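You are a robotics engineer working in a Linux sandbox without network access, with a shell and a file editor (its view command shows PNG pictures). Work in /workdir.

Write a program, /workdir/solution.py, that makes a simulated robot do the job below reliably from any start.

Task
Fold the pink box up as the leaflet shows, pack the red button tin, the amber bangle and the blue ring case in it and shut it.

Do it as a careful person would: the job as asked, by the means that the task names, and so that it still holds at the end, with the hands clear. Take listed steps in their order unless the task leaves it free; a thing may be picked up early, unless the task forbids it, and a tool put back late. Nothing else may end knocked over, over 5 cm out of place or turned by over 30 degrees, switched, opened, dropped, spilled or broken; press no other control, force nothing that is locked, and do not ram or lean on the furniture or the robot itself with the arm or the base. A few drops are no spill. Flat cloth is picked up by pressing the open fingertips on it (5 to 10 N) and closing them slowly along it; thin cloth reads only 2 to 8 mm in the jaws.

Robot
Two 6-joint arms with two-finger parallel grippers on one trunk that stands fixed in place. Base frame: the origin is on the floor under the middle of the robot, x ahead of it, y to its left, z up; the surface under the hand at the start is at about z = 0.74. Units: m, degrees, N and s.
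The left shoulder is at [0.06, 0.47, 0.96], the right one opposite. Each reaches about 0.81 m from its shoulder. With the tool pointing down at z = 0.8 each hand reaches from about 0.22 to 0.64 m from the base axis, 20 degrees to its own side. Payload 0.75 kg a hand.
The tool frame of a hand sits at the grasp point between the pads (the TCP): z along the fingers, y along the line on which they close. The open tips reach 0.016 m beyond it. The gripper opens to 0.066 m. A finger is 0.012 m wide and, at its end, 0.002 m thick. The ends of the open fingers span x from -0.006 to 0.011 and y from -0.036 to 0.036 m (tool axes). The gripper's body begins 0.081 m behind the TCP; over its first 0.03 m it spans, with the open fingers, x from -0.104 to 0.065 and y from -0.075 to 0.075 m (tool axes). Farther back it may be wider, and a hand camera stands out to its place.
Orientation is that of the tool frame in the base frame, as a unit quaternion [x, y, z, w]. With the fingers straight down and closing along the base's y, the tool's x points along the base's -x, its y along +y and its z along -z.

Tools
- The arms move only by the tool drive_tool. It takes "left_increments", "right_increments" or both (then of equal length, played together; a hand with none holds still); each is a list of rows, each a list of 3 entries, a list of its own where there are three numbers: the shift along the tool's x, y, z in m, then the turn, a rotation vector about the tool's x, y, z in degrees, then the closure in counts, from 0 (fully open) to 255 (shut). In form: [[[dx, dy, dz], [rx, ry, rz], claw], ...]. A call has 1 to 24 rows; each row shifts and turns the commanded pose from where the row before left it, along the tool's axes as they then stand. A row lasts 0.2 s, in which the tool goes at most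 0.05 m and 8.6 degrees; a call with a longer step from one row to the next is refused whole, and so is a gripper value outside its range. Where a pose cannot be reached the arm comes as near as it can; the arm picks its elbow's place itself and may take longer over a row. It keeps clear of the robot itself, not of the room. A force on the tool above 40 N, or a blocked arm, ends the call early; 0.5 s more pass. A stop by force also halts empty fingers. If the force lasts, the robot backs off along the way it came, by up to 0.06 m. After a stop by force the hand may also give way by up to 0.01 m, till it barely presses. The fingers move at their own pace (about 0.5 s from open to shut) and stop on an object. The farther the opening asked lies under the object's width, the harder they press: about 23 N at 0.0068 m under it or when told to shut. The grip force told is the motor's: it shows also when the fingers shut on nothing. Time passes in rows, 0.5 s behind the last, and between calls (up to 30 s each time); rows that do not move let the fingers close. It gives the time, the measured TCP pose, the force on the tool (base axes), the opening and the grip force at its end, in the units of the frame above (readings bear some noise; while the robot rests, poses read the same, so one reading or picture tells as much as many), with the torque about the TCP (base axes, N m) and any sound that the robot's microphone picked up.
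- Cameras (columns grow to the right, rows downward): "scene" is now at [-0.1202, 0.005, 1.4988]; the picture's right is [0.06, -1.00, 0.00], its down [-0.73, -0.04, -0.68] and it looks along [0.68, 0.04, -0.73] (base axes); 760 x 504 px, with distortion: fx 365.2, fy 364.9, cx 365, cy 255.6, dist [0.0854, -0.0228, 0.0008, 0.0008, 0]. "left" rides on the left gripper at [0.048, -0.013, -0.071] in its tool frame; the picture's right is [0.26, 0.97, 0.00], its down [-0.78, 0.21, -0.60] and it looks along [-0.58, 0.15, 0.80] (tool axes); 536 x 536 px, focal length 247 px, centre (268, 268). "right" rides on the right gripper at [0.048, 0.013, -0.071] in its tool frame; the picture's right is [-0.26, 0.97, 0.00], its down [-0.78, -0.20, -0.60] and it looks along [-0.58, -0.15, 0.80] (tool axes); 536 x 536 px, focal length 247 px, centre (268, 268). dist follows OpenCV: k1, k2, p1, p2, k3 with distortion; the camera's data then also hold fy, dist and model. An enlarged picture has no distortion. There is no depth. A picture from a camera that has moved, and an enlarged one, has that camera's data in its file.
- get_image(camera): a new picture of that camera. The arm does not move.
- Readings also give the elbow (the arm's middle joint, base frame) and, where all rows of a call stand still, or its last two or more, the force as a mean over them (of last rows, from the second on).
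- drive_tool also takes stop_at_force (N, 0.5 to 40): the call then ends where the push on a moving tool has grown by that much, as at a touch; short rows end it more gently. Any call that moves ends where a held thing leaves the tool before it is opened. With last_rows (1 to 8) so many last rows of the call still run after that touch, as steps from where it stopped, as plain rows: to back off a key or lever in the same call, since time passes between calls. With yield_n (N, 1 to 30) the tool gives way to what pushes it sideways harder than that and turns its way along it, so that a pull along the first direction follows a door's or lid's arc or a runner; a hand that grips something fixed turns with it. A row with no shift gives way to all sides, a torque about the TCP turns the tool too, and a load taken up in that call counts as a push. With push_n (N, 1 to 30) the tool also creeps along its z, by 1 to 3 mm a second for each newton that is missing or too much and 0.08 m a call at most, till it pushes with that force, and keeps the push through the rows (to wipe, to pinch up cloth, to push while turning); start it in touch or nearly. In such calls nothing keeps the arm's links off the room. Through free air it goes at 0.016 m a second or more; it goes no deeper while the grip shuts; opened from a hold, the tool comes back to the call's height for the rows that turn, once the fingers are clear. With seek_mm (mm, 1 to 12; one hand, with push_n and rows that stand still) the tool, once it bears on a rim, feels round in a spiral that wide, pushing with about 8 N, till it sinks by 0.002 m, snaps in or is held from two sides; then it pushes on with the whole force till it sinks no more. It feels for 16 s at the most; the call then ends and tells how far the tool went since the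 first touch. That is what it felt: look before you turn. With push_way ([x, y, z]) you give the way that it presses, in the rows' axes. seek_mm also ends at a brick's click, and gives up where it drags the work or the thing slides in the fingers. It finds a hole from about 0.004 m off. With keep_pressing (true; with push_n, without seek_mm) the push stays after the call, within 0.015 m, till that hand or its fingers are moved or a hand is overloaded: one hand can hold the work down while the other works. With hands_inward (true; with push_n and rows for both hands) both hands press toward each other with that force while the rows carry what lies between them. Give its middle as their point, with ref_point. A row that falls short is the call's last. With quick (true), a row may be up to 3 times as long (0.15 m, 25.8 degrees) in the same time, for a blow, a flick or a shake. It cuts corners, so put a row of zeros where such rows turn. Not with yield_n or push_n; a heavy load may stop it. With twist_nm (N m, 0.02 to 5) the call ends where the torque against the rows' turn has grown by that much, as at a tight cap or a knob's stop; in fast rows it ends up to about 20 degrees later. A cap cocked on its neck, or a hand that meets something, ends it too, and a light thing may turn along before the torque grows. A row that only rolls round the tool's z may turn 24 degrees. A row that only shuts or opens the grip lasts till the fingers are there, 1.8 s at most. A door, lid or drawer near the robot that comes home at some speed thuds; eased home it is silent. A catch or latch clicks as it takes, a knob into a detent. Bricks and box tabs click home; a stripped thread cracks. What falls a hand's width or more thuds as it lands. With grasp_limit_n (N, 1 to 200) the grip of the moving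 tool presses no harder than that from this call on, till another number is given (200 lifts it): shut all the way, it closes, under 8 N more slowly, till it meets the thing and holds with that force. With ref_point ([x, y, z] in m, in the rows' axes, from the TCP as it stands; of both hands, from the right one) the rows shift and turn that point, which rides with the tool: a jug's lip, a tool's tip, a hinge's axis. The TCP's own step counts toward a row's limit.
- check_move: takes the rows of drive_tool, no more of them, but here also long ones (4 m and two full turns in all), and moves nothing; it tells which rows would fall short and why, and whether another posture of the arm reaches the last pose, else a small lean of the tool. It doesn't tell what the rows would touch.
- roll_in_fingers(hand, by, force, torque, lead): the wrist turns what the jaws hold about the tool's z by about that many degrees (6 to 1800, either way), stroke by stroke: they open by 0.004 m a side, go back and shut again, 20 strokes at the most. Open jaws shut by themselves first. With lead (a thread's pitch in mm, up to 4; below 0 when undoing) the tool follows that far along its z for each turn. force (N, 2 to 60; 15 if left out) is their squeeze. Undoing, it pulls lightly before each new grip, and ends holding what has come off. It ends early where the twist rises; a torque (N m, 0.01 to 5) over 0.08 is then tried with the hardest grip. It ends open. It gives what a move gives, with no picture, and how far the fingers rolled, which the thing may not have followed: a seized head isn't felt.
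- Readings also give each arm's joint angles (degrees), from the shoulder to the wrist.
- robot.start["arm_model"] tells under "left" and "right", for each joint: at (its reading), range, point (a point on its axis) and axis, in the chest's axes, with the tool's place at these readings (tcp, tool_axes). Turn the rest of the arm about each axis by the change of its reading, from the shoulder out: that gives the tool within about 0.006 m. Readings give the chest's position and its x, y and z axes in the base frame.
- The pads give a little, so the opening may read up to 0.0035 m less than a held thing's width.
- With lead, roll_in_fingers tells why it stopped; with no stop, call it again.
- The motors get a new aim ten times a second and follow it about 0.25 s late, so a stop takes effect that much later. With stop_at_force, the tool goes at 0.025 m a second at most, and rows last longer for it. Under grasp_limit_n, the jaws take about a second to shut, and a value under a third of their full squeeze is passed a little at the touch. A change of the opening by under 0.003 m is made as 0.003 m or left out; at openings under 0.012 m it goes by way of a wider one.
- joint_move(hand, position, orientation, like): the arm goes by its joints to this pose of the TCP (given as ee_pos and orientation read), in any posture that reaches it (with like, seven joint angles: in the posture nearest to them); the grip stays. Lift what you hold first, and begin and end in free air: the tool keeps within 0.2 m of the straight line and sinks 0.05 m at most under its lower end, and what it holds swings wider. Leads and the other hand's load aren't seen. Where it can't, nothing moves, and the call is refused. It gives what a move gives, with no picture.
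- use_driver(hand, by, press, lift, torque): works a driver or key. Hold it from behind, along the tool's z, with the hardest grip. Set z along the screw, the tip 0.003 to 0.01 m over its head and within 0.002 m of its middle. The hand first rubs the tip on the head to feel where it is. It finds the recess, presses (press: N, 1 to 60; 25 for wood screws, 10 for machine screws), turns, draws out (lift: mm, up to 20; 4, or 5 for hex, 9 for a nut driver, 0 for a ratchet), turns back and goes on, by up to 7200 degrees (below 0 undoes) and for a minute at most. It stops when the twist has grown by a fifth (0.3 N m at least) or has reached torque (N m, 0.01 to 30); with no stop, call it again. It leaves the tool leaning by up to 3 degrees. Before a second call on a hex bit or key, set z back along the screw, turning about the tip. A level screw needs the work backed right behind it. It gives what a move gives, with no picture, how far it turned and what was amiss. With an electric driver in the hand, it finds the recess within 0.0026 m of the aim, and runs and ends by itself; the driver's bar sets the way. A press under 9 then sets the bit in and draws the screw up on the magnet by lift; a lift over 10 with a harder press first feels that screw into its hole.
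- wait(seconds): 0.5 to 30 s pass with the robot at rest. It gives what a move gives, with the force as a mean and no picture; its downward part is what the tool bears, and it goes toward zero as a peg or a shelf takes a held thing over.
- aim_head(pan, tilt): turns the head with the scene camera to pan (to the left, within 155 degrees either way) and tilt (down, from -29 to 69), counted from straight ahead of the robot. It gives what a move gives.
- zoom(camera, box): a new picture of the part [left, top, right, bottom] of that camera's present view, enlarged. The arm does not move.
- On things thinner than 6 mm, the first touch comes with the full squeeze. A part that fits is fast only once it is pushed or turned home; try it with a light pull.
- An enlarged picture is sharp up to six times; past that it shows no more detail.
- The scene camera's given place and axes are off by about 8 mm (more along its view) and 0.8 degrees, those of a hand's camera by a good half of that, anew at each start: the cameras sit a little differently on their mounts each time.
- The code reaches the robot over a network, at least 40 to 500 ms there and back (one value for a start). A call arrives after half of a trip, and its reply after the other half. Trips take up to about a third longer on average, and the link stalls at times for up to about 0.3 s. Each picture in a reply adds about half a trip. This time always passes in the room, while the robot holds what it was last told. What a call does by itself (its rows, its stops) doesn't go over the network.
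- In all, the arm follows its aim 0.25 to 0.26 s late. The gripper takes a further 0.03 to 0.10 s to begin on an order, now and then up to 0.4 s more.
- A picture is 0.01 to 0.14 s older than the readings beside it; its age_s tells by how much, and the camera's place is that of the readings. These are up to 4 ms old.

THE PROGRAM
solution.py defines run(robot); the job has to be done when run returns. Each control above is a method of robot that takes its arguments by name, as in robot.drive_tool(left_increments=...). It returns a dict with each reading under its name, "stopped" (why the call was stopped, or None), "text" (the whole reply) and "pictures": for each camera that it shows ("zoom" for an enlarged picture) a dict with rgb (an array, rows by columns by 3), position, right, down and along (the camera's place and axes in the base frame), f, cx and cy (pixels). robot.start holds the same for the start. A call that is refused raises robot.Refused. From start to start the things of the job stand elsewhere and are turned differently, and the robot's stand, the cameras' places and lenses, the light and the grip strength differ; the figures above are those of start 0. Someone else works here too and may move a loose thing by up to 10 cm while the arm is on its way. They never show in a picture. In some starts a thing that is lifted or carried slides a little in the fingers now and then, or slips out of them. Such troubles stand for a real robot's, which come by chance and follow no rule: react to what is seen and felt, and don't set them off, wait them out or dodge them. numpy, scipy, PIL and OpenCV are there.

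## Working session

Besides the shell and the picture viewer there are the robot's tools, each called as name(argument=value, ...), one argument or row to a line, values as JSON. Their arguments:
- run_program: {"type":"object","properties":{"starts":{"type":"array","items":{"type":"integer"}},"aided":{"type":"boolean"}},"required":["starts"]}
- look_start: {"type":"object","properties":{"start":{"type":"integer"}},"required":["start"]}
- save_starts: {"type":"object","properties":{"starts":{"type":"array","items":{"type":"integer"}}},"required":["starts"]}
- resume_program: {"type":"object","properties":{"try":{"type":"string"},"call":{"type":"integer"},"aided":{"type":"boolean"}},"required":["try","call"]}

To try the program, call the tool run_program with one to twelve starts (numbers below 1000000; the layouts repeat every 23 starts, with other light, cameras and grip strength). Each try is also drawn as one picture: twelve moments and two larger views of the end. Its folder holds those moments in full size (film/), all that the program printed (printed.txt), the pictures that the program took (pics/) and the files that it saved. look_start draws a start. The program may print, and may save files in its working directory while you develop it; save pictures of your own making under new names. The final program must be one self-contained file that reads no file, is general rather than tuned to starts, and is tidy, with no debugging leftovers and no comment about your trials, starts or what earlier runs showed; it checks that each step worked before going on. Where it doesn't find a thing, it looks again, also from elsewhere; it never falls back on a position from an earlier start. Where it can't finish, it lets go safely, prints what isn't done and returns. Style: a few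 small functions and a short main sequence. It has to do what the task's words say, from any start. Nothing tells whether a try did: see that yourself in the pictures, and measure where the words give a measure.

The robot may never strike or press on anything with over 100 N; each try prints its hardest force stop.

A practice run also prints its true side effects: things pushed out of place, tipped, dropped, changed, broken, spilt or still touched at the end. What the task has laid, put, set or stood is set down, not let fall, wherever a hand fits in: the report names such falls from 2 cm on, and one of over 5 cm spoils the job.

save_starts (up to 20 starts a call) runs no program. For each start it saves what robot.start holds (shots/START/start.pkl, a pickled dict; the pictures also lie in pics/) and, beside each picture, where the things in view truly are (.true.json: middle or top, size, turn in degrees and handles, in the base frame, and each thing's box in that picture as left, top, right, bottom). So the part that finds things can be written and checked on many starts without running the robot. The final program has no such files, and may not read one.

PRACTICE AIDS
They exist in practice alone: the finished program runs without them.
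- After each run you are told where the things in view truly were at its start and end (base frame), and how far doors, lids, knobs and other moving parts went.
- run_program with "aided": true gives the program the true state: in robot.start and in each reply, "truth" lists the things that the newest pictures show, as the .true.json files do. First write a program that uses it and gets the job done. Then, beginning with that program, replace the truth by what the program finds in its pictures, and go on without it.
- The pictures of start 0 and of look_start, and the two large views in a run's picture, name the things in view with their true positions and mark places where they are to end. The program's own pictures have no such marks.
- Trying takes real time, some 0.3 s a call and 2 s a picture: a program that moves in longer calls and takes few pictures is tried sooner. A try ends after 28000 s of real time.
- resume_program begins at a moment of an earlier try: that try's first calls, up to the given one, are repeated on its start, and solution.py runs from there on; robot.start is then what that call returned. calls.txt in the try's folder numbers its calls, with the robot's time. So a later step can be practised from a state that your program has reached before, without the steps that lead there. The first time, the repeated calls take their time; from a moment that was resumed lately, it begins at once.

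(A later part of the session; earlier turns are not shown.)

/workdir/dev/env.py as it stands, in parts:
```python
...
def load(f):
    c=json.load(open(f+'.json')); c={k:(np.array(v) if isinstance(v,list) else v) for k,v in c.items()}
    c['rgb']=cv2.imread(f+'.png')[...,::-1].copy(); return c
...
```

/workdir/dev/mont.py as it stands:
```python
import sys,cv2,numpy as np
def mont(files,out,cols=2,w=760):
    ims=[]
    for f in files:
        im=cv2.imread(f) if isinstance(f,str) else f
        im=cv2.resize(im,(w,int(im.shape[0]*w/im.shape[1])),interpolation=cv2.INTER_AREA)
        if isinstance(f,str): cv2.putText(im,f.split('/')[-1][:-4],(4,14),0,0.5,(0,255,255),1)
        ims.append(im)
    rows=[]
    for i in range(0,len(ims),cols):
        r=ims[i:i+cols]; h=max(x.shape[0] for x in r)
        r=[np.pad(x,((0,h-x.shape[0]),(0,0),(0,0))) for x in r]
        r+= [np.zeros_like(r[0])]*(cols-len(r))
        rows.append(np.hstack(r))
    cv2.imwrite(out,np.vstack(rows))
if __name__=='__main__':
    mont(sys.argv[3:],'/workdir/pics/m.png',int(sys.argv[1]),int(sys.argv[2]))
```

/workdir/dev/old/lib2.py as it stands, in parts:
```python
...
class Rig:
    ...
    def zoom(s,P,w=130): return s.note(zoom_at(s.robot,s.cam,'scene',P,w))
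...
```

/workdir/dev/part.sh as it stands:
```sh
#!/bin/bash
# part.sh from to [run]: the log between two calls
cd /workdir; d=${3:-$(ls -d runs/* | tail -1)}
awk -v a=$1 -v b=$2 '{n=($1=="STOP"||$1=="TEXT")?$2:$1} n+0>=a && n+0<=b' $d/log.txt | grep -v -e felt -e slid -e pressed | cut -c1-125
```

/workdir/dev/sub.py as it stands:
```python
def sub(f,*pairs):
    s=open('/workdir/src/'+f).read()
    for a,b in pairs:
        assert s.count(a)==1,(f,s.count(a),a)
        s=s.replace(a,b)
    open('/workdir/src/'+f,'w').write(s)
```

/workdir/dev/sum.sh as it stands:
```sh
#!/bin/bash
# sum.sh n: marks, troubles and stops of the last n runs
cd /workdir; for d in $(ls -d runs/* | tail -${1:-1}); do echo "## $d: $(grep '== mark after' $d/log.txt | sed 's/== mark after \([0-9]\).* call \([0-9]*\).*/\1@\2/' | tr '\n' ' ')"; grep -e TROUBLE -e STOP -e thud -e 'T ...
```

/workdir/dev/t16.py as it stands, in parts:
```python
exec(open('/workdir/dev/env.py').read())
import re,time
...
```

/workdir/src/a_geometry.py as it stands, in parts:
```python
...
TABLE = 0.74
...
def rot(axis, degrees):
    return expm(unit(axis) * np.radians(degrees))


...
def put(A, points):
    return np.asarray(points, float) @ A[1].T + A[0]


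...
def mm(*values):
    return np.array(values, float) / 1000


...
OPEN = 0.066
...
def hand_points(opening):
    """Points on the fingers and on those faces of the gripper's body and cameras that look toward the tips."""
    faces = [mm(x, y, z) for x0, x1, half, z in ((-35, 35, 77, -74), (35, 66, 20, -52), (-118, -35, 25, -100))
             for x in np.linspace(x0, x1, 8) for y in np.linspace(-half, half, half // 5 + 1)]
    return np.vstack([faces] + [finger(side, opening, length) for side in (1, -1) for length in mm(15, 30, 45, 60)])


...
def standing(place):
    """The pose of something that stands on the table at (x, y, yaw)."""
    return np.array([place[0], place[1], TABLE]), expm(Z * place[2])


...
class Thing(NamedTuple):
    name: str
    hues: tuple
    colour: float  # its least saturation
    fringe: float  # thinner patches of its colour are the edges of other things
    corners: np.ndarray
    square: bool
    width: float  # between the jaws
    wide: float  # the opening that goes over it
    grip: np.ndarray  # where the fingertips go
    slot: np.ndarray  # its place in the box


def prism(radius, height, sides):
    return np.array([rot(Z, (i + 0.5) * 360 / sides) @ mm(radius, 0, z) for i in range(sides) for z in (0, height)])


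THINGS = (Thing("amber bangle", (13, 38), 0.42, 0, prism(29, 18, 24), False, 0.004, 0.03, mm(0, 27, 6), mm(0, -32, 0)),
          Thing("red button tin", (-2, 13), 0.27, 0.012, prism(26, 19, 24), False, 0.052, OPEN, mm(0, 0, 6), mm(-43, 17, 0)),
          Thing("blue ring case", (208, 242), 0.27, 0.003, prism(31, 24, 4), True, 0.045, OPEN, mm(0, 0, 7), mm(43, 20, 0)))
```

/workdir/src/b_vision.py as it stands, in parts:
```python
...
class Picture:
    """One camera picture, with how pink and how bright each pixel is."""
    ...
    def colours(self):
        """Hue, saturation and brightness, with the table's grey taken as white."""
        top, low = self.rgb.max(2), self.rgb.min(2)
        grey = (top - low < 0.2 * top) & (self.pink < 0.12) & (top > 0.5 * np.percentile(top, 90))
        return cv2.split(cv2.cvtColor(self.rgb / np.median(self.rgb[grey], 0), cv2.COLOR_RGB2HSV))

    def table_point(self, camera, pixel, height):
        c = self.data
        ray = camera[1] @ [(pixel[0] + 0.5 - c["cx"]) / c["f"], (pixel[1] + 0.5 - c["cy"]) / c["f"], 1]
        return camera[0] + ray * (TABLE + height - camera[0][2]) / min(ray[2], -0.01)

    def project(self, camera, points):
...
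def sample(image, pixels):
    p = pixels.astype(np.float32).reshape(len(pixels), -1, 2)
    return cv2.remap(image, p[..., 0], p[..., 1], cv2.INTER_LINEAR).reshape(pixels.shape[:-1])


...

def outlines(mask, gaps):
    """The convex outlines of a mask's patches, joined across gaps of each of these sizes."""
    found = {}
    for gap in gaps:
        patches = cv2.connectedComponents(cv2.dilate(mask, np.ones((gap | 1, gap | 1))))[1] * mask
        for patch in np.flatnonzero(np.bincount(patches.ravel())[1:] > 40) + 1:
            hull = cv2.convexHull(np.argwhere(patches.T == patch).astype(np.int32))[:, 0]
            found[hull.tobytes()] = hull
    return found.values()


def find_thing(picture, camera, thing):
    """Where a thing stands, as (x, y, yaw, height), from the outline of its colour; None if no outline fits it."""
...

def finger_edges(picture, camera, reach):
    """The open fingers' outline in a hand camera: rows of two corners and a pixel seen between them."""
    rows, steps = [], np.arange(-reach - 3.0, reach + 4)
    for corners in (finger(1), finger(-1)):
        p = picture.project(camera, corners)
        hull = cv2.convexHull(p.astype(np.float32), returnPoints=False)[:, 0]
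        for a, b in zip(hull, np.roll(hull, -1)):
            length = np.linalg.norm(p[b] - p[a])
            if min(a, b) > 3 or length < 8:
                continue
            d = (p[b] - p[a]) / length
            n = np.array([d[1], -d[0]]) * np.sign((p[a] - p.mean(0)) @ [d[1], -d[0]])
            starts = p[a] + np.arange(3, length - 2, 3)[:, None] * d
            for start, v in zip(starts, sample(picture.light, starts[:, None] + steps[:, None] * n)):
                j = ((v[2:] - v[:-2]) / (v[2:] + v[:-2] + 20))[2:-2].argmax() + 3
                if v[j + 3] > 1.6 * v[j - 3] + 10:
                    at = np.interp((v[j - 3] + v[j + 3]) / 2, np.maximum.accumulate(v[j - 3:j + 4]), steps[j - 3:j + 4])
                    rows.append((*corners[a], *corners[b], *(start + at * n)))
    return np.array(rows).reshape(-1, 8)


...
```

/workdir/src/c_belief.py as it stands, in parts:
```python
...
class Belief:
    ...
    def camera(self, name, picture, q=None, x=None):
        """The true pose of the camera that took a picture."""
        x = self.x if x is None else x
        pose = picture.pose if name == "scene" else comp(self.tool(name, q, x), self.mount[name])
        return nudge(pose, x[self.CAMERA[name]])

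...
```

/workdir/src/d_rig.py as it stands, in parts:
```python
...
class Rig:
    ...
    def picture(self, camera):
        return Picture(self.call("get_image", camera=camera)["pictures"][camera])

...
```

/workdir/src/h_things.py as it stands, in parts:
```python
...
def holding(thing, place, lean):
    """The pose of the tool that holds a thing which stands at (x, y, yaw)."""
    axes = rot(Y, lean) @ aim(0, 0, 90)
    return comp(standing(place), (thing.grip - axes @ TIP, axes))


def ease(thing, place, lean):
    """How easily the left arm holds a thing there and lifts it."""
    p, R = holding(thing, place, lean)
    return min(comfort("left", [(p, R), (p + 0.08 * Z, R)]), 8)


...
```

```bash
cd /workdir && dev/sum.sh 4; grep -n "mark after 6" runs/094_start9/log.txt; dev/part.sh 690 900 runs/094_start9 | cut -c1-120 | head -80
```

```text
## runs/094_start10: 0@22 1@36 2@60 3@275 4@357 5@433 6@708 7@770 8@816 
## runs/094_start7: 0@22 1@37 2@77 3@309 4@394 5@472 6@722 7@783 8@830 
## runs/094_start8: 0@22 1@57 2@81 3@246 4@338 5@415 6@708 7@770 8@819 
41 TROUBLE the blue ring case has moved 
## runs/094_start9: 0@22 1@55 2@87 3@260 4@338 5@416 6@727 
742 TROUBLE the amber bangle has moved 
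798 TROUBLE the red button tin is not to be seen 
809 TROUBLE the red button tin is not to be seen 
820 TROUBLE the red button tin is not to be seen 
831 TROUBLE the red button tin is not to be seen 
861 TROUBLE the red button tin is not to be seen 
872 TROUBLE the red button tin is not to be seen 
883 TROUBLE the red button tin is not to be seen 
894 TROUBLE the red button tin is not to be seen 
<run_path>.Trouble: the red button tin does not go in
327:== mark after 6 the wings and the flap call 727 t 1646.5
690  b38.0 x-6 r [  -4.  -287.9   30.8] F[-2. -3. 19.] op46/6 flap=44 box[ 0 17  1]-1 
691  b46.0 x-8 r [  -3.8 -283.    35.1] F[-3. -4. 18.] op45/5 flap=52 box[ 0 17  1]-1 
692 held     box[ 0 17  1]-1 
698 measured 485 0.97 0.000 <flap 30/27> at[348   4  -1] flap=27 box[0 3 1]-0 
699 measured 487 0.97 0.000  at[348   4  -1]  box[0 3 1]-0 
708 measured 490 0.97 0.000  at[349 -10   0]  box[0 3 1]0 
715  b0.8 x5 r [  -5.9 -309.5    2.9] F[ 5.  5. 13.] op55/6  box[0 2 1]0 
716  b2.8 x7 r [  -6.9 -309.5    4.7] F[ 3.  2. 19.] op54/7 flap=30 box[0 1 1]0 
717  b6.8 x8 r [  -7.  -308.4    8.5] F[ 3.  4. 20.] op53/7 flap=36 box[0 1 1]0 
718  b12.0 x5 r [  -6.9 -306.6   12.6] F[ 2.  2. 24.] op52/7 flap=43 box[0 1 1]0 
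719  b21.0 x3 r [  -7.  -302.1   19. ] F[ 0. -1. 22.] op50/5 flap=55 box[0 1 1]0 
720  b30.0 x-1 r [  -6.9 -296.6   24.7] F[ 0. -3. 23.] op47/5 flap=67 box[0 1 1]0 
721  b38.0 x4 r [  -7.2 -283.8   23.6] F[ 1.  1. 11.] op34/1 flap=93 box[0 1 1]0 
721 held     box[0 1 1]0 
727 measured 486 0.97 0.000 <flap 50/48> at[349 -11   0] flap=48 box[0 2 1]0 
728 measured 477 0.97 0.000  at[349 -11   0]  box[0 2 1]0 
729 measured 487 0.97 0.000  at[349 -11   0]  box[0 2 1]0 
739 measured 479 0.97 0.000  at[349  30   0]  box[0 2 1]0 
740 spotted amber bangle [390 192  57   0] err[ 1. -4.] 10 tilt0  box[0 2 1]0 
742 over amber bangle [359 245  26  -1] err[ 2. -4.] -20 tilt0  box[0 2 1]0 
742 TROUBLE the amber bangle has moved  box[0 2 1]0 
747 measured 482 0.97 0.000  at[349  30   0]  box[0 2 1]0 
748 spotted amber bangle [359 245   0   0] err[ 2. -4.] 44 tilt0  box[0 2 1]0 
750 over amber bangle [359 246  29   0] err[ 2. -3.] -17 tilt0  box[0 2 1]0 
753 picked  l [-16.1 231.7   3.7] F[-0. -1.  3.] op3/24  box[0 2 1]0 
755 set     l [-1.  -4.2  5.9] F[-0.  1.  1.] op3/24  box[0 2 1]0 
759 measured 485 0.95 0.000  at[349  30   0]  box[0 2 1]0 
760 spotted amber bangle [352  -1   4   0] err[ 3. -3.] 17 tilt0  box[0 2 1]0 
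761 measured 484 0.95 0.000  at[349  30   0]  box[0 2 1]0 
762 spotted red button tin [639 352  -1   0] err[-1. -7.] 25 tilt180  box[0 2 1]0 
764 over red button tin [643 354  -2  -1] err[ 3. -5.] 24 tilt180  box[0 2 1]0 
767 picked  l [295.9 325.3   6.7] F[-3.  1.  1.] op50/17  box[0 2 1]0 
769 set     l [-44.   17.    7.5] F[-0.  1.  4.] op50/16  box[0 2 1]0 
773 measured 476 0.95 0.000  at[349  33  -1]  box[-1  2  1]-0 
778 spotted red button tin [350  -6  33  -1] err[ 48. -58.] -30 tilt180  box[-1  2  1]-0 
780 over red button tin none  box[-1  2  1]-0 
783 picked  l [  0.8 -37.8   3.2] F[ 2. -1.  7.] op55/16  box[-1  2  1]-0 
785 set     l [-41.3  17.8  17.4] F[-2.  6. 18.] op55/17  box[-1  2  1]-0 
789 measured 481 0.94 0.000  at[349  33  -1]  box[-1  2  1]-0 
798 TROUBLE the red button tin is not to be seen  box[-1  2  1]-0 
800 measured 481 0.94 0.000  at[349  33  -1]  box[-1  2  1]-0 
809 TROUBLE the red button tin is not to be seen  box[-1  2  1]-0 
811 measured 485 0.94 0.000  at[349  33  -1]  box[-1  2  1]-0 
820 TROUBLE the red button tin is not to be seen  box[-1  2  1]-0 
822 measured 477 0.94 0.000  at[349  33  -1]  box[-1  2  1]-0 
831 TROUBLE the red button tin is not to be seen  box[-1  2  1]-0 
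833 measured 485 0.94 0.000  at[349  33  -1]  box[-1  2  1]-0 
834 spotted blue ring case [585 182  11  -1] err[-2. -6.] -3 tilt0  box[-1  2  1]-0 
836 over blue ring case [590 184  13  -5] err[ 3. -4.] -1 tilt0  box[-1  2  1]-0 
842 picked  l [240.6 152.5   9.2] F[ 0. -1.  5.] op44/16  box[-1  2  1]-0 
844 set     l [41.8 19.9 10.8] F[-1.  0.  4.] op44/16  box[-1  2  1]-0 
848 measured 475 0.91 0.000  at[349  36   0]  box[-1  3  1]0 
849 spotted blue ring case [392  55  -6  -1] err[ 5. -3.] -6 tilt0  box[-1  3  1]0 
850 measured 478 0.91 0.000  at[349  36   0]  box[-1  3  1]0 
851 spotted amber bangle [329  52  61   0] err[11. -4.] -12 tilt31  box[-1  3  1]0 
852 measured 485 0.91 0.000  at[349  36   0]  box[-1  3  1]0 
861 TROUBLE the red button tin is not to be seen  box[-1  3  1]0 
863 measured 478 0.91 0.000  at[349  36   0]  box[-1  3  1]0 
872 TROUBLE the red button tin is not to be seen  box[-1  3  1]0 
874 measured 486 0.91 0.000  at[349  36   0]  box[-1  3  1]0 
883 TROUBLE the red button tin is not to be seen  box[-1  3  1]0 
885 measured 482 0.91 0.000  at[349  36   0]  box[-1  3  1]0 
894 TROUBLE the red button tin is not to be seen  box[-1  3  1]0 
```

```bash
cd /workdir && dev/part.sh 22 60 runs/094_start9 | cut -c1-140; cd runs/094_start9/pics; ls | awk -F_ '($1>22 && $1<60)||($1>760&&$1<795)' | grep png | tr '\n' ' '
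```

```text
23 spotted amber bangle [391 111   1   0] err[ 0. -4.] 42 tilt0  box[2 2 1]-0 
25 over amber bangle [391 112  -2   0] err[-0. -3.] 39 tilt0  box[2 2 1]-0 
28 picked  l [ 80.1 311.8   4.7] F[-1.  1.  5.] op3/24  box[2 2 1]-0 
30 set     l [120.1 380.1   7.2] F[-1. -0.  1.] op3/24  box[2 2 1]-0 
34 spotted amber bangle [390 191  -1   0] err[ 1. -5.] 42 tilt0  box[2 2 1]-0 
35 spotted red button tin [590  19  28   0] err[-1. -4.] -31 tilt0  box[2 2 1]-0 
39 over red button tin [591  19  -4   0] err[ 0. -4.] 27 tilt0  box[2 2 1]-0 
44 picked  l [193.6 106.3   6.8] F[-1.  2.  2.] op50/17  box[2 2 1]-0 
49 set     l [339.6 398.4  44.7] F[-11.   8.  36.] op50/16  box[2 2 1]-0 
54 spotted red button tin [638 352  -3   0] err[-2. -7.] 23 tilt180  box[2 2 1]-0 
55 spotted blue ring case [585 182  11  -1] err[-2. -6.] -3 tilt0  box[2 2 1]-0 
56 measured 484 0.99 0.000  at[ 477 -171   30]  box[2 2 1]-0 
57 measured 483 0.99 0.000  at[ 477 -171   30]  box[2 2 1]-0 
025_left.png 027_left.png 030_zoom.png 032_left.png 044_zoom.png 045_zoom.png 051_left.png 762_zoom.png 763_zoom.png 772_zoom.png 791_zoom.png 792_zoom.png 793_zoom.png 
```

```bash
cd /workdir/runs/094_start9; ls pics | grep png | awk -F_ '($1>40 && $1<90)||($1>760&&$1<830)' | tr '\n' ' '; cd /workdir; cat > dev/t17.py <<'E'
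exec(open('/workdir/dev/env.py').read())
for l in(26,39,-26,-39):
  for turn in range(0,360,30):
    t=THINGS[1]; pl=np.r_[0.59,0.019,np.radians(turn)]; P=put(holding(t,pl,l),hand_points(OPEN))
    e=ease(t,pl,l)
    if e>-5: print(l,turn,round(e),round((P[:216,2].min()-TABLE)*1000),holding(t,pl,l)[1][:,2].round(2))
E
python3 dev/t17.py
```

```text
044_zoom.png 045_zoom.png 051_left.png 072_zoom.png 073_zoom.png 074_zoom.png 075_zoom.png 086_zoom.png 762_zoom.png 763_zoom.png 772_zoom.png 791_zoom.png 792_zoom.png 793_zoom.png 804_zoom.png 805_zoom.png 807_left.png 812_zoom.png 813_zoom.png 815_left.png 824_zoom.png 825_zoom.png 826_zoom.png 827_zoom.png 829_left.png 26 150 -4 57 [ 0.38 -0.22 -0.9 ]
39 120 6 20 [ 0.31 -0.55 -0.78]
39 150 8 20 [ 0.55 -0.31 -0.78]
-39 300 5 19 [ 0.31 -0.55 -0.78]
-39 330 7 19 [ 0.55 -0.31 -0.78]
```

```bash
cd /workdir; d=runs/094_start9/pics; python3 dev/mont.py 3 520 $d/072_zoom.png $d/805_zoom.png $d/807_left.png $d/825_zoom.png $d/827_zoom.png $d/829_left.png; ls $d | grep png | tail -32 | tr '\n' ' '
```

```text
897_left.png 899_zoom.png 900_zoom.png 902_left.png 915_zoom.png 916_zoom.png 917_zoom.png 918_zoom.png 919_zoom.png 920_zoom.png 922_left.png 924_left.png 926_left.png 928_left.png 930_zoom.png 931_zoom.png 933_left.png 935_left.png 937_left.png 939_left.png 941_zoom.png 942_zoom.png 944_left.png 946_left.png 948_left.png 950_left.png 952_zoom.png 953_zoom.png 955_left.png 957_left.png 959_left.png 961_left.png 
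```

View /workdir/pics/m.png

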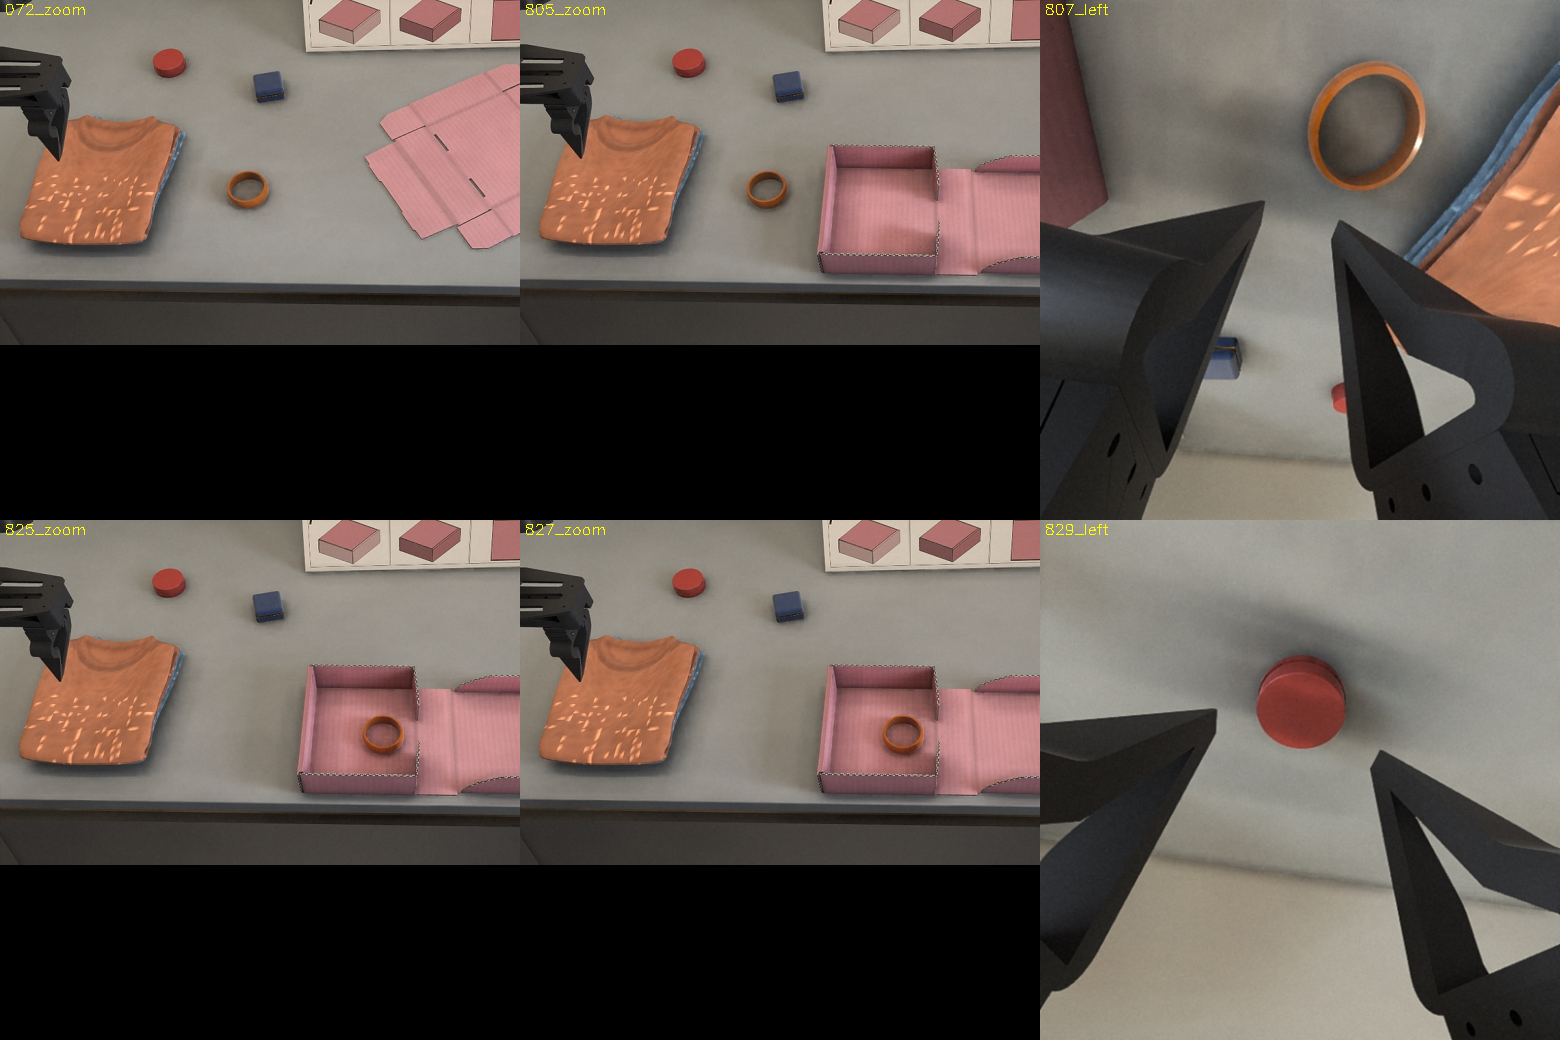

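```bash
cd /workdir; d=runs/094_start9/pics; ls $d | grep png | awk -F_ '($1>829&&$1<870)' | tr '\n' ' '; cat > dev/t14.py <<'E'
exec(open('/workdir/dev/env.py').read())
ims=[]
g=lambda a:cv2.cvtColor(np.clip(a*255,0,255).astype(np.uint8),cv2.COLOR_GRAY2BGR)
for f in sys.argv[2:]:
    p=Picture(load(f)); h,c,l=p.colours(); t=THINGS[int(sys.argv[1])]
    m=((h-t.hues[0])%360<t.hues[1]-t.hues[0])&(c>t.colour)&(l>0.22)
    ims+=[p.data['rgb'][...,::-1].copy(),g(m*1.),g(((h+40)%360)/80*(c>0.15)),g(c)]
    print(f,[None if (r:=find_thing(p,p.pose,t)) is None else (r*[1000,1000,57,1000]).round() for t in THINGS])
mont(ims,'pics/m.png',4,400)
E
python3 dev/t14.py 1 $(ls $d/*.png | awk -F'[/_]' '($5>834&&$5<850)' | sed 's/.png//' | tail -5 | head -4)
```

```text
838_zoom.png 839_zoom.png 841_left.png 843_left.png 845_left.png 855_zoom.png 856_zoom.png 858_left.png 860_left.png 862_left.png 864_left.png 866_zoom.png 867_zoom.png 869_left.png runs/094_start9/pics/838_zoom [array([350.,  -7.,  57.,  -0.]), array([353., -13.,  -6.,  -0.]), None]
runs/094_start9/pics/839_zoom [array([349.,  -7.,  -3.,  -0.]), None, array([590., 173.,  10.,  -1.])]
runs/094_start9/pics/841_left [None, None, array([581., 186.,  10.,  -1.])]
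runs/094_start9/pics/843_left [array([354.,   7.,   1.,  -0.]), array([355.,   0.,  48.,  -1.]), array([595., 188.,  -9.,  -2.])]
```

View /workdir/pics/m.png

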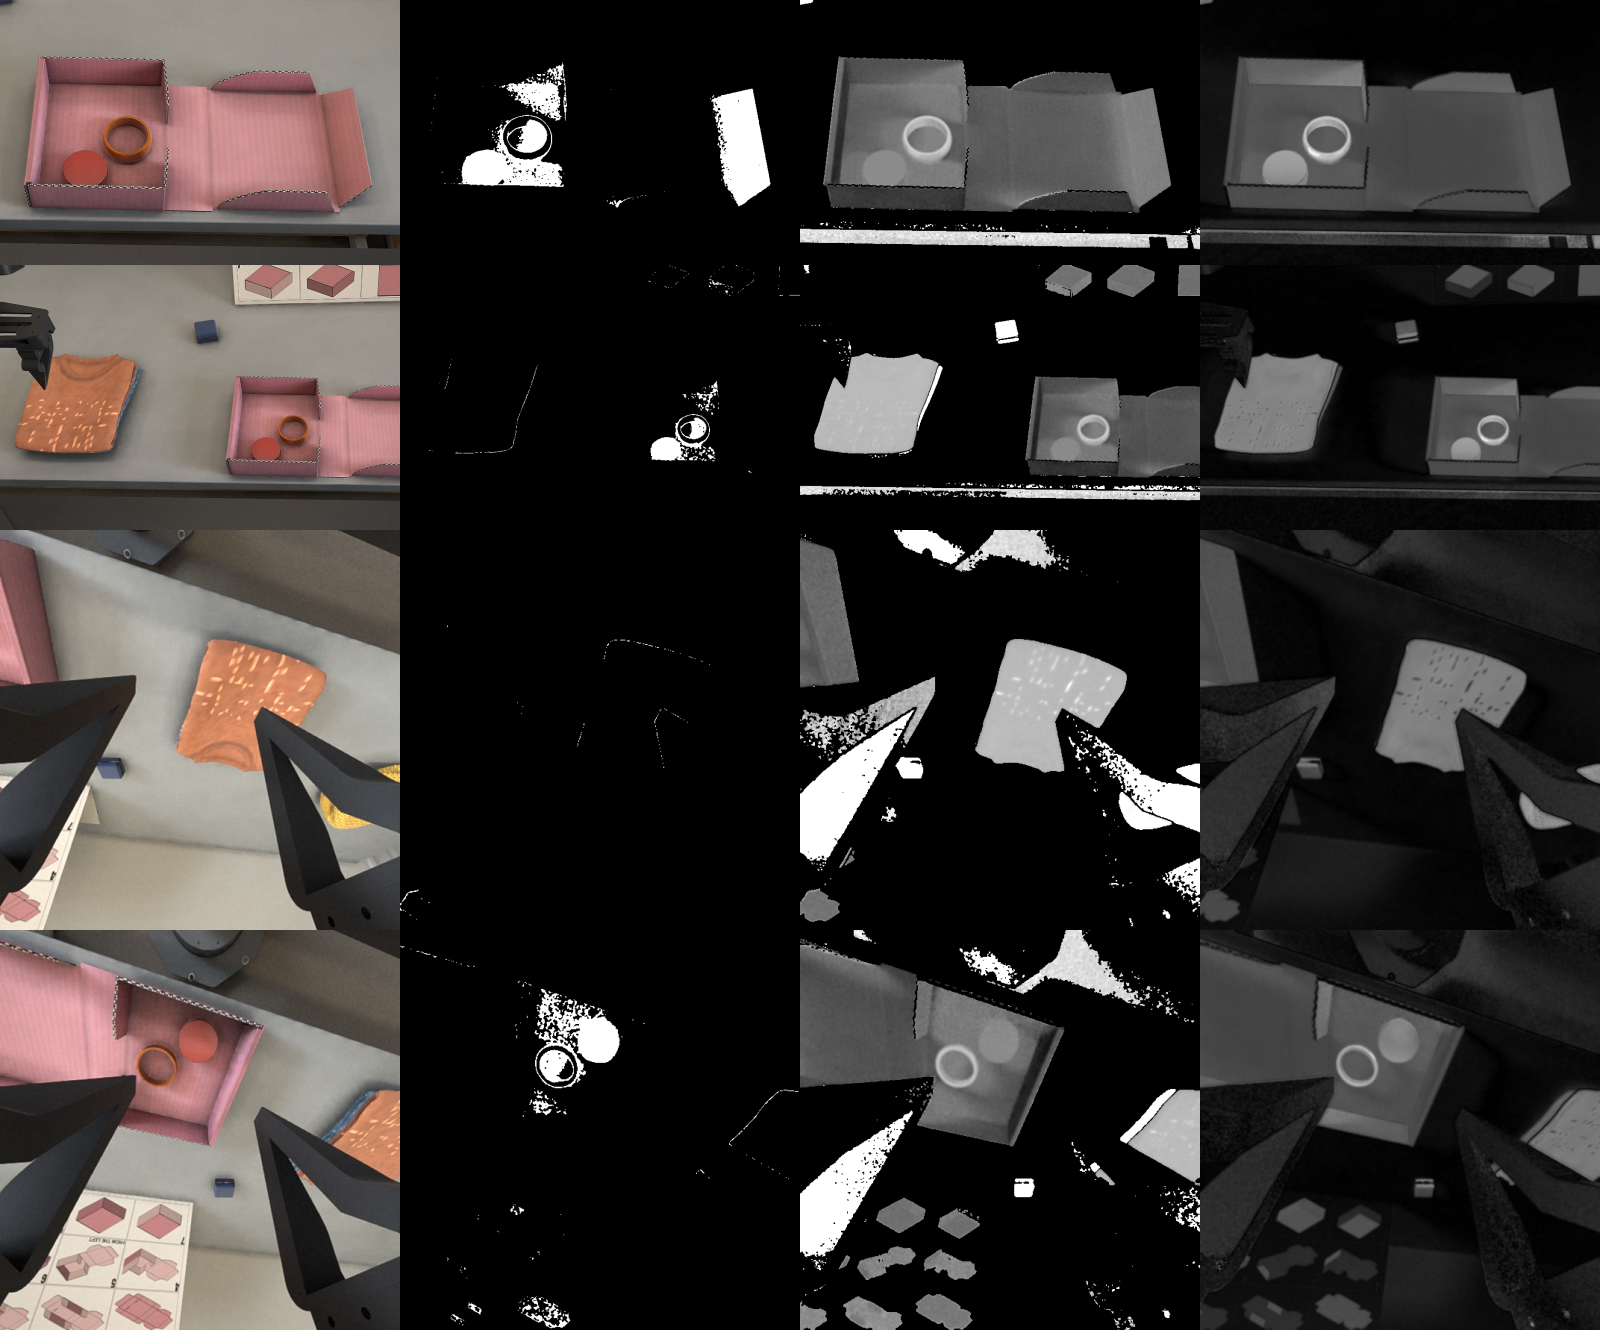

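```bash
cd /workdir && python3 - <<'E'
import re
s=open('src/b_vision.py').read()
a=s.index('def outlines('); b=s.index('def finger_edges(')
s=s[:a]+'''def outlines(tinted, colour, thing, scale):
    """The convex outlines of the patches of a thing's hue, at several saturations and joined across several gaps."""
    fringe, found = int(thing.fringe * scale) | 1, {}
    for least in thing.colours:
        mask = cv2.medianBlur((tinted & (colour > least)).astype(np.uint8), 3)
        for step, size in ((cv2.MORPH_CLOSE, fringe // 2 | 1), (cv2.MORPH_OPEN, fringe)):
            mask = cv2.morphologyEx(mask, step, cv2.getStructuringElement(cv2.MORPH_ELLIPSE, (size, size)))
        for gap in (scale * mm(5, 14, 26)).astype(int) | 1:
            patches = cv2.connectedComponents(cv2.dilate(mask, np.ones((gap, gap))))[1] * mask
            for patch in np.flatnonzero(np.bincount(patches.ravel())[1:] > 40) + 1:
                hull = cv2.convexHull(np.argwhere(patches.T == patch).astype(np.int32))[:, 0]
                found[hull.tobytes()] = hull
    return found.values()


def contrast(colour, hull):
    """How much the saturation drops across an outline."""
    def along(size):
        return sample(colour, hull.mean(0) + size * (hull - hull.mean(0)))

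    return np.median(np.maximum(along(0.93), along(0.75)) - along(1.13))


def find_thing(picture, camera, thing):
    """Where a thing stands, as (x, y, yaw, height), from the outline of its colour; None if no outline fits it."""
    def misfit(x):
        corners = picture.project(camera, put(standing(x), thing.corners) + x[3] * Z)
        return np.r_[((corners @ ways).max(0) + x[4] - seen) * pixel, x[3] / 3, x[4] * pixel / 2, x[2] / 1e5] * 1000

    hue, colour, light = picture.colours()
    tinted = ((hue - thing.hues[0]) % 360 < thing.hues[1] - thing.hues[0]) & (light > 0.22)
    scale = picture.data["f"] * abs(camera[1][2, 2]) / (camera[0][2] - TABLE)
    ways, fits = np.array([rot(Z, a)[:2, 0] for a in range(0, 360, 10)]).T, []
    for hull in outlines(tinted, colour, thing, scale):
        middle = picture.table_point(camera, hull.mean(0), 0.01)
        pixel, seen = (middle - camera[0]) @ camera[1][:, 2] / picture.data["f"], (hull @ ways).max(0)
        if 0.0008 < cv2.contourArea(hull) * pixel**2 < 0.006 and contrast(colour, hull) > thing.contrast:
            fits += [least_squares(misfit, [*middle[:2], yaw, 0, 0], loss="soft_l1", x_scale=mm(1, 1, 50, 1, 1000))
                     for yaw in (0, 0.5, 1)[:3 if thing.square else 1]]
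            fits[-1].c=contrast(colour, hull)
    best = min(fits, key=lambda fit: fit.cost, default=None)
    find_thing.last=[(round(f.cost),round(getattr(f,'c',0),2),(f.x[:2]*1000).round().astype(int).tolist()) for f in sorted(fits,key=lambda f:f.cost)]
    return best.x[:4] if best and best.cost < 60 else None


'''+s[b:]
open('src/b_vision.py','w').write(s)
exec(open('dev/sub.py').read())
sub('a_geometry.py',('''    colour: float  # its least saturation
''','''    colours: tuple  # saturations at which it may stand out
    contrast: float  # the least by which it does
'''),
('''THINGS = (Thing("amber bangle", (13, 38), 0.42, 0, prism(29, 18, 24), False, 0.004, 0.03, mm(0, 27, 6), mm(0, -32, 0)),
          Thing("red button tin", (-2, 13), 0.27, 0.012, prism(26, 19, 24), False, 0.052, OPEN, mm(0, 0, 6), mm(-43, 17, 0)),
          Thing("blue ring case", (208, 242), 0.27, 0.003, prism(31, 24, 4), True, 0.045, OPEN, mm(0, 0, 7), mm(43, 20, 0)))''',
'''THINGS = (
    Thing("amber bangle", (13, 38), (0.42, 0.6), -1, 0, prism(29, 18, 24), False, 0.004, 0.03, mm(0, 27, 6), mm(0, -32, 0)),
    Thing("red button tin", (-5, 13), (0.27, 0.38, 0.45, 0.5, 0.55, 0.6), 0.05, 0.012, prism(26, 19, 24), False, 0.052,
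          OPEN, mm(0, 0, 6), mm(-43, 17, 0)),
    Thing("blue ring case", (208, 250), (0.2, 0.27), -1, 0.003, prism(31, 24, 4), True, 0.045, OPEN, mm(0, 0, 7),
          mm(43, 20, 0)))'''))
E
cat > dev/t16.py <<'E'
exec(open('/workdir/dev/env.py').read())
import re,time,pickle
from multiprocessing import Pool
ns={}; exec(open('dev/old/src_093/a_geometry.py').read()+open('dev/old/src_093/b_vision.py').read(),ns)
jobs=[]
for d in sorted(glob.glob('runs/09[34]*')+glob.glob('runs/087*')):
    fs=sorted(f[:-4] for f in glob.glob(d+'/pics/*.png'))
    Z0=[f for f in fs if f.endswith('zoom')]; L=[f for f in fs if f.endswith('left')]
    fz=[json.load(open(f+'.json')) for f in Z0]
    wide=[f for f,j in zip(Z0,fz) if j['along'][1]>0.09]
    jobs+=wide[:14]+[f for f in L if int(os.path.basename(f)[:3])>120][:8]
def job(f):
    p=Picture(load(f)); o=[]
    for t,t0 in zip(THINGS,ns['THINGS']):
        a=ns['find_thing'](p,p.pose,t0); b=find_thing(p,p.pose,t)
        o.append((f[5:],t.name,None if a is None else (a*1000).round()[[0,1]],None if b is None else (b*1000).round()[[0,1]],find_thing.last))
    return o
print(len(jobs))
with Pool(2) as P: R=[r for o in P.imap(job,jobs) for r in o]
pickle.dump(R,open('dev/R.pkl','wb'))
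for f,n,a,b,last in R:
    if (a is None)!=(b is None) or a is not None and np.linalg.norm(a-b)>3: print(f,n[-4:],a,b,last[:2])
E
time python3 dev/t16.py | cut -c1-150 | head -70
```

```text
77
087_start1/pics/821_left case [481. 228.] [486. 231.] [(9, 0, [486, 231]), (9, np.float32(0.27), [486, 231])]
087_start1/pics/840_left case None [486. 232.] [(8, 0, [486, 232]), (8, 0, [486, 232])]
093_start11/pics/732_left case [348. 341.] [344. 344.] [(10, 0, [344, 344]), (10, 0, [344, 344])]
093_start5/pics/853_left case [593. 208.] [621. 199.] [(38, np.float32(0.23), [621, 199]), (38, 0, [618, 200])]
093_start5/pics/869_left case [594. 182.] [591. 185.] [(9, 0, [591, 185]), (9, 0, [591, 185])]
093_start6/pics/882_left case [397. 316.] [400. 315.] [(18, 0, [400, 315]), (18, np.float32(0.28), [400, 315])]
093_start8/pics/760_left ngle None [361. 187.] [(10, np.float32(0.62), [361, 187]), (93, np.float32(0.74), [361, 192])]
093_start8/pics/768_left ngle None [361. 187.] [(10, np.float32(0.63), [361, 187]), (84, np.float32(0.75), [360, 191])]
093_start8/pics/776_left ngle None [361. 187.] [(11, np.float32(0.62), [361, 187]), (82, np.float32(0.76), [360, 191])]
093_start8/pics/785_left ngle None [361. 187.] [(9, np.float32(0.61), [361, 187]), (90, np.float32(0.74), [360, 191])]
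093_start8/pics/793_left ngle None [361. 187.] [(11, np.float32(0.64), [361, 187]), (86, np.float32(0.76), [360, 191])]
093_start9/pics/759_left case None [576.  30.] [(59, 0, [576, 30]), (59, np.float32(0.02), [576, 30])]
093_start9/pics/892_left  tin [366. -26.] None [(197, np.float32(0.16), [476, -67]), (200, np.float32(0.07), [326, -26])]
094_start9/pics/807_left case None [534.  62.] [(47, 0, [534, 62]), (47, np.float32(0.02), [534, 62])]
094_start9/pics/843_left  tin None [307.  56.] [(5, np.float32(0.17), [307, 56]), (5, np.float32(0.17), [308, 56])]
094_start9/pics/843_left case [595. 188.] [604. 190.] [(10, 0, [604, 190]), (10, 0, [604, 190])]
094_start9/pics/845_left  tin None [306.  57.] [(10, np.float32(0.27), [306, 57]), (10, np.float32(0.28), [307, 57])]
094_start9/pics/860_left  tin None [309.  55.] [(18, np.float32(0.11), [309, 55]), (58, np.float32(0.16), [788, -87])]
094_start9/pics/860_left case [597. 189.] [604. 190.] [(15, 0, [604, 190]), (15, 0, [604, 190])]
real	0m18.184s
user	0m32.543s
sys	0m1.352s
```

```bash
cd /workdir && sed -i 's/(208, 250), (0.2, 0.27), -1/(208, 246), (0.27,), -1/' src/a_geometry.py && python3 - <<'E'
import json,glob
for f in sorted(glob.glob('/workdir/runs/094_start9/pics/*zoom.json'))[:8]: j=json.load(open(f)); print(f[-13:],{k:j[k] for k in('f','cx','cy','along')})
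E
```

```text
009_zoom.json {'f': 367.9, 'cx': 356.3, 'cy': 238.0, 'along': [0.5879, -0.0004, -0.8089]}
010_zoom.json {'f': 1316.1, 'cx': 77.9, 'cy': 326.1, 'along': [0.5879, -0.0004, -0.8089]}
030_zoom.json {'f': 926.3, 'cx': 551.6, 'cy': 261.6, 'along': [0.5879, -0.0004, -0.8089]}
044_zoom.json {'f': 926.3, 'cx': 551.6, 'cy': 261.6, 'along': [0.5879, -0.0004, -0.8089]}
045_zoom.json {'f': 926.3, 'cx': 551.6, 'cy': 261.6, 'along': [0.5879, -0.0004, -0.8089]}
072_zoom.json {'f': 926.3, 'cx': 551.6, 'cy': 261.6, 'along': [0.5879, -0.0004, -0.8089]}
073_zoom.json {'f': 926.3, 'cx': 551.6, 'cy': 261.6, 'along': [0.5879, -0.0004, -0.8089]}
074_zoom.json {'f': 1301.5, 'cx': 83.6, 'cy': 324.0, 'along': [0.5879, -0.0004, -0.8089]}
```

```bash
cd /workdir && sed -i "s/if j\['along'\]\[1\]>0.09\]/if 850<j['f']<1010 and j['cx']>480]/; s/wide\[:14\]/wide[:18]/" dev/t16.py && time python3 dev/t16.py | cut -c1-150 | sed 's/np.float32//g' | head -50; python3 - <<'E'
import pickle,numpy as np
R=pickle.load(open('/workdir/dev/R.pkl','rb'))
for n in('amber bangle','red button tin','blue ring case'):
  for cam in('zoom','left'):
    r=[x for x in R if x[1]==n and x[0].endswith(cam)]; ok=[x for x in r if x[3] is not None]
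    print(n,cam,len(r),len(ok),'cost',np.percentile([x[4][0][0] for x in ok],[50,90,100]),'contrast',np.percentile([x[4][0][1] for x in ok],[0,10,50]).round(2))
    riv=[(min([c[0] for c in x[4] if np.linalg.norm(np.array(c[2])-x[3])>12]+[999]),x[4][0][0],x[0]) for x in ok]; print('   rivals',sorted(riv)[:4])
    if cam=='zoom': print('   none',[(x[0],x[4][:1]) for x in r if x[3] is None][:8])
E
```

```text
293
087_start3/pics/800_zoom  tin None [342.  -0.] [(40, (0.3), [342, 0]), (49, (0.24), [297, 51])]
087_start3/pics/820_zoom  tin None [343.   4.] [(32, (0.31), [343, 4]), (49, (0.25), [297, 53])]
087_start3/pics/822_zoom  tin [299.  52.] [343.   4.] [(31, (0.3), [343, 4]), (49, (0.25), [297, 53])]
087_start3/pics/824_zoom  tin None [343.   4.] [(33, (0.29), [343, 4]), (49, (0.24), [297, 53])]
087_start3/pics/826_zoom  tin [299.  52.] [344.   4.] [(34, (0.29), [344, 4]), (49, (0.25), [297, 53])]
087_start4/pics/824_zoom ngle None [351.  -5.] [(14, (0.35), [351, -5]), (15, (0.34), [352, -5])]
087_start4/pics/826_zoom ngle None [351.  -5.] [(14, (0.35), [351, -5]), (15, (0.34), [352, -5])]
087_start4/pics/833_zoom ngle None [351.  -5.] [(15, (0.34), [351, -5]), (15, (0.33), [352, -5])]
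087_start4/pics/835_zoom ngle None [351.  -5.] [(15, (0.35), [351, -5]), (15, (0.34), [352, -5])]
087_start4/pics/835_zoom  tin [313.  45.] [357. -12.] [(36, (0.28), [357, -12]), (36, (0.21), [312, 44])]
093_start5/pics/879_zoom  tin [785.  -7.] [315.  48.] [(56, (0.2), [315, 48]), (57, (0.24), [314, 48])]
093_start5/pics/881_zoom  tin [786.  -9.] [315.  48.] [(55, (0.2), [315, 48]), (56, (0.24), [314, 48])]
093_start5/pics/883_zoom  tin [786.  -6.] [315.  49.] [(56, (0.2), [315, 49]), (56, (0.23), [314, 48])]
093_start5/pics/885_zoom  tin [784.  -7.] [315.  48.] [(55, (0.2), [315, 48]), (56, (0.24), [314, 48])]
093_start6/pics/924_zoom ngle None [351.  -9.] [(16, (0.41), [351, -9]), (16, (0.39), [352, -9])]
093_start6/pics/926_zoom ngle None [351.  -9.] [(15, (0.4), [351, -9]), (16, (0.39), [352, -9])]
093_start6/pics/933_zoom ngle None [351.  -9.] [(14, (0.4), [351, -9]), (15, (0.38), [352, -9])]
093_start6/pics/935_zoom ngle None [352.  -9.] [(16, (0.39), [352, -9]), (17, (0.38), [352, -9])]
093_start7/pics/787_zoom ngle None [341.  -1.] [(12, (0.33), [341, -1]), (12, (0.35), [340, -1])]
093_start7/pics/794_zoom ngle None [341.  -1.] [(12, (0.34), [341, -1]), (12, (0.36), [340, -1])]
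093_start7/pics/796_zoom ngle None [341.  -1.] [(11, (0.33), [341, -1]), (12, (0.35), [340, -1])]
093_start8/pics/760_left ngle None [361. 187.] [(10, (0.62), [361, 187]), (93, (0.74), [361, 192])]
093_start8/pics/768_left ngle None [361. 187.] [(10, (0.63), [361, 187]), (84, (0.75), [360, 191])]
093_start8/pics/776_left ngle None [361. 187.] [(11, (0.62), [361, 187]), (82, (0.76), [360, 191])]
093_start8/pics/785_left ngle None [361. 187.] [(9, (0.61), [361, 187]), (90, (0.74), [360, 191])]
093_start8/pics/793_left ngle None [361. 187.] [(11, (0.64), [361, 187]), (86, (0.76), [360, 191])]
093_start9/pics/892_left  tin [366. -26.] None [(197, (0.16), [476, -67]), (200, (0.07), [326, -26])]
094_start10/pics/831_zoom ngle [346.  10.] [343.   8.] [(12, (0.37), [343, 8]), (13, (0.35), [344, 8])]
094_start10/pics/833_zoom ngle [346.   9.] [343.   8.] [(14, (0.37), [343, 8]), (14, (0.36), [344, 8])]
094_start10/pics/835_zoom ngle [346.   9.] [343.   8.] [(13, (0.36), [343, 8]), (14, (0.35), [344, 8])]
094_start10/pics/837_zoom ngle [346.  10.] [343.   8.] [(13, (0.36), [343, 8]), (13, (0.34), [344, 8])]
094_start9/pics/839_zoom  tin None [305.  41.] [(50, (0.26), [305, 41]), (51, (0.25), [305, 42])]
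094_start9/pics/878_zoom  tin None [ 781. -233.] [(35, (0.17), [781, -233]), (144, (0.17), [298, 40])]
094_start9/pics/889_zoom  tin None [ 781. -233.] [(29, (0.15), [781, -233]), (152, (0.17), [299, 41])]
094_start9/pics/843_left  tin None [307.  56.] [(5, (0.17), [307, 56]), (5, (0.17), [308, 56])]
094_start9/pics/845_left  tin None [306.  57.] [(10, (0.27), [306, 57]), (10, (0.28), [307, 57])]
094_start9/pics/860_left  tin None [309.  55.] [(18, (0.11), [309, 55]), (58, (0.16), [788, -87])]
amber bangle zoom 216 213 cost [ 9. 16. 52.] contrast [0.26 0.33 0.4 ]
   rivals [(999, 2, '093_start6/pics/029_zoom'), (999, 2, '093_start6/pics/030_zoom'), (999, 2, '093_start6/pics/880_zoom'), (999, 3, '087_start4/pics/030_zoom')]
   none [('093_start9/pics/905_zoom', [(63, np.float32(0.49), [493, 198])]), ('093_start9/pics/919_zoom', [(67, np.float32(0.46), [493, 198])]), ('093_start9/pics/931_zoom', [(64, np.float32(0.48), [493, 199])])]
amber bangle left 77 32 cost [ 7.  10.9 25. ] contrast [0.21 0.32 0.64]
   rivals [(171, 9, '093_start6/pics/930_left'), (276, 10, '087_start4/pics/769_left'), (302, 7, '093_start5/pics/837_left'), (310, 14, '094_start9/pics/845_left')]
red button tin zoom 216 210 cost [ 6. 44. 56.] contrast [0.15 0.22 0.54]
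   rivals [(12, 2, '094_start9/pics/813_zoom'), (35, 1, '094_start9/pics/825_zoom'), (36, 36, '087_start4/pics/835_zoom'), (39, 36, '087_start4/pics/833_zoom')]
   none [('094_start9/pics/856_zoom', [(144, np.float32(0.17), [298, 40])]), ('094_start9/pics/867_zoom', [(99, np.float32(0.21), [775, -235])]), ('094_start9/pics/900_zoom', [(114, np.float32(0.21), [768, -227])]), ('094_start9/pics/916_zoom', [(105, np.float32(0.06), [417, -20])]), ('094_start9/pics/918_zoom', [(144, np.float32(0.19), [298, 42])]), ('094_start9/pics/920_zoom', [(144, np.float32(0.19), [298, 42])])]
red button tin left 77 37 cost [ 5.  12.4 42. ] contrast [0.11 0.19 0.56]
   rivals [(38, 5, '093_start9/pics/849_left'), (49, 16, '093_start6/pics/882_left'), (57, 10, '094_start9/pics/845_left'), (58, 18, '094_start9/pics/860_left')]
blue ring case zoom 216 213 cost [15. 37. 44.] contrast [0. 0. 0.]
   rivals [(400, 36, '094_start10/pics/788_zoom'), (400, 39, '087_start2/pics/793_zoom'), (403, 8, '087_start2/pics/765_zoom'), (404, 7, '087_start2/pics/779_zoom')]
   none [('093_start9/pics/905_zoom', [(64, 0, [460, 172])]), ('093_start9/pics/919_zoom', [(73, 0, [460, 173])]), ('093_start9/pics/931_zoom', [(70, np.float32(0.12), [459, 172])])]
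blue ring case left 77 37 cost [19.  39.4 56. ] contrast [0. 0. 0.]
   rivals [(113, 22, '094_start9/pics/841_left'), (128, 15, '087_start3/pics/809_left'), (215, 16, '093_start9/pics/875_left'), (265, 9, '087_start4/pics/813_left')]
real	1m10.164s
user	2m12.431s
sys	0m6.358s
```

```bash
cd /workdir && cat > dev/t18.py <<'E'
exec(open('/workdir/dev/env.py').read())
ims=[]
g=lambda a:cv2.applyColorMap(np.clip(a*255,0,255).astype(np.uint8),cv2.COLORMAP_JET)
for f in '087_start3/pics/822 087_start4/pics/835 093_start5/pics/883 093_start6/pics/933 093_start7/pics/794 094_start10/pics/835 094_start9/pics/839'.split():
    p=Picture(load('runs/'+f+'_zoom')); h,c,l=p.colours()
    q=p.project(p.pose,np.array([0.345,0.03,0.75])).astype(int); b=(slice(q[1]-90,q[1]+90),slice(q[0]-90,q[0]+90))
    ims.append([p.data['rgb'][b][...,::-1].copy(),g(((h[b]+30)%360)/60),g(c[b]),g(l[b]/2)])
mont([i[k] for k in range(4) for i in ims],'pics/m.png',7,230)
E
python3 dev/t18.py
```

```text
(no output)
```

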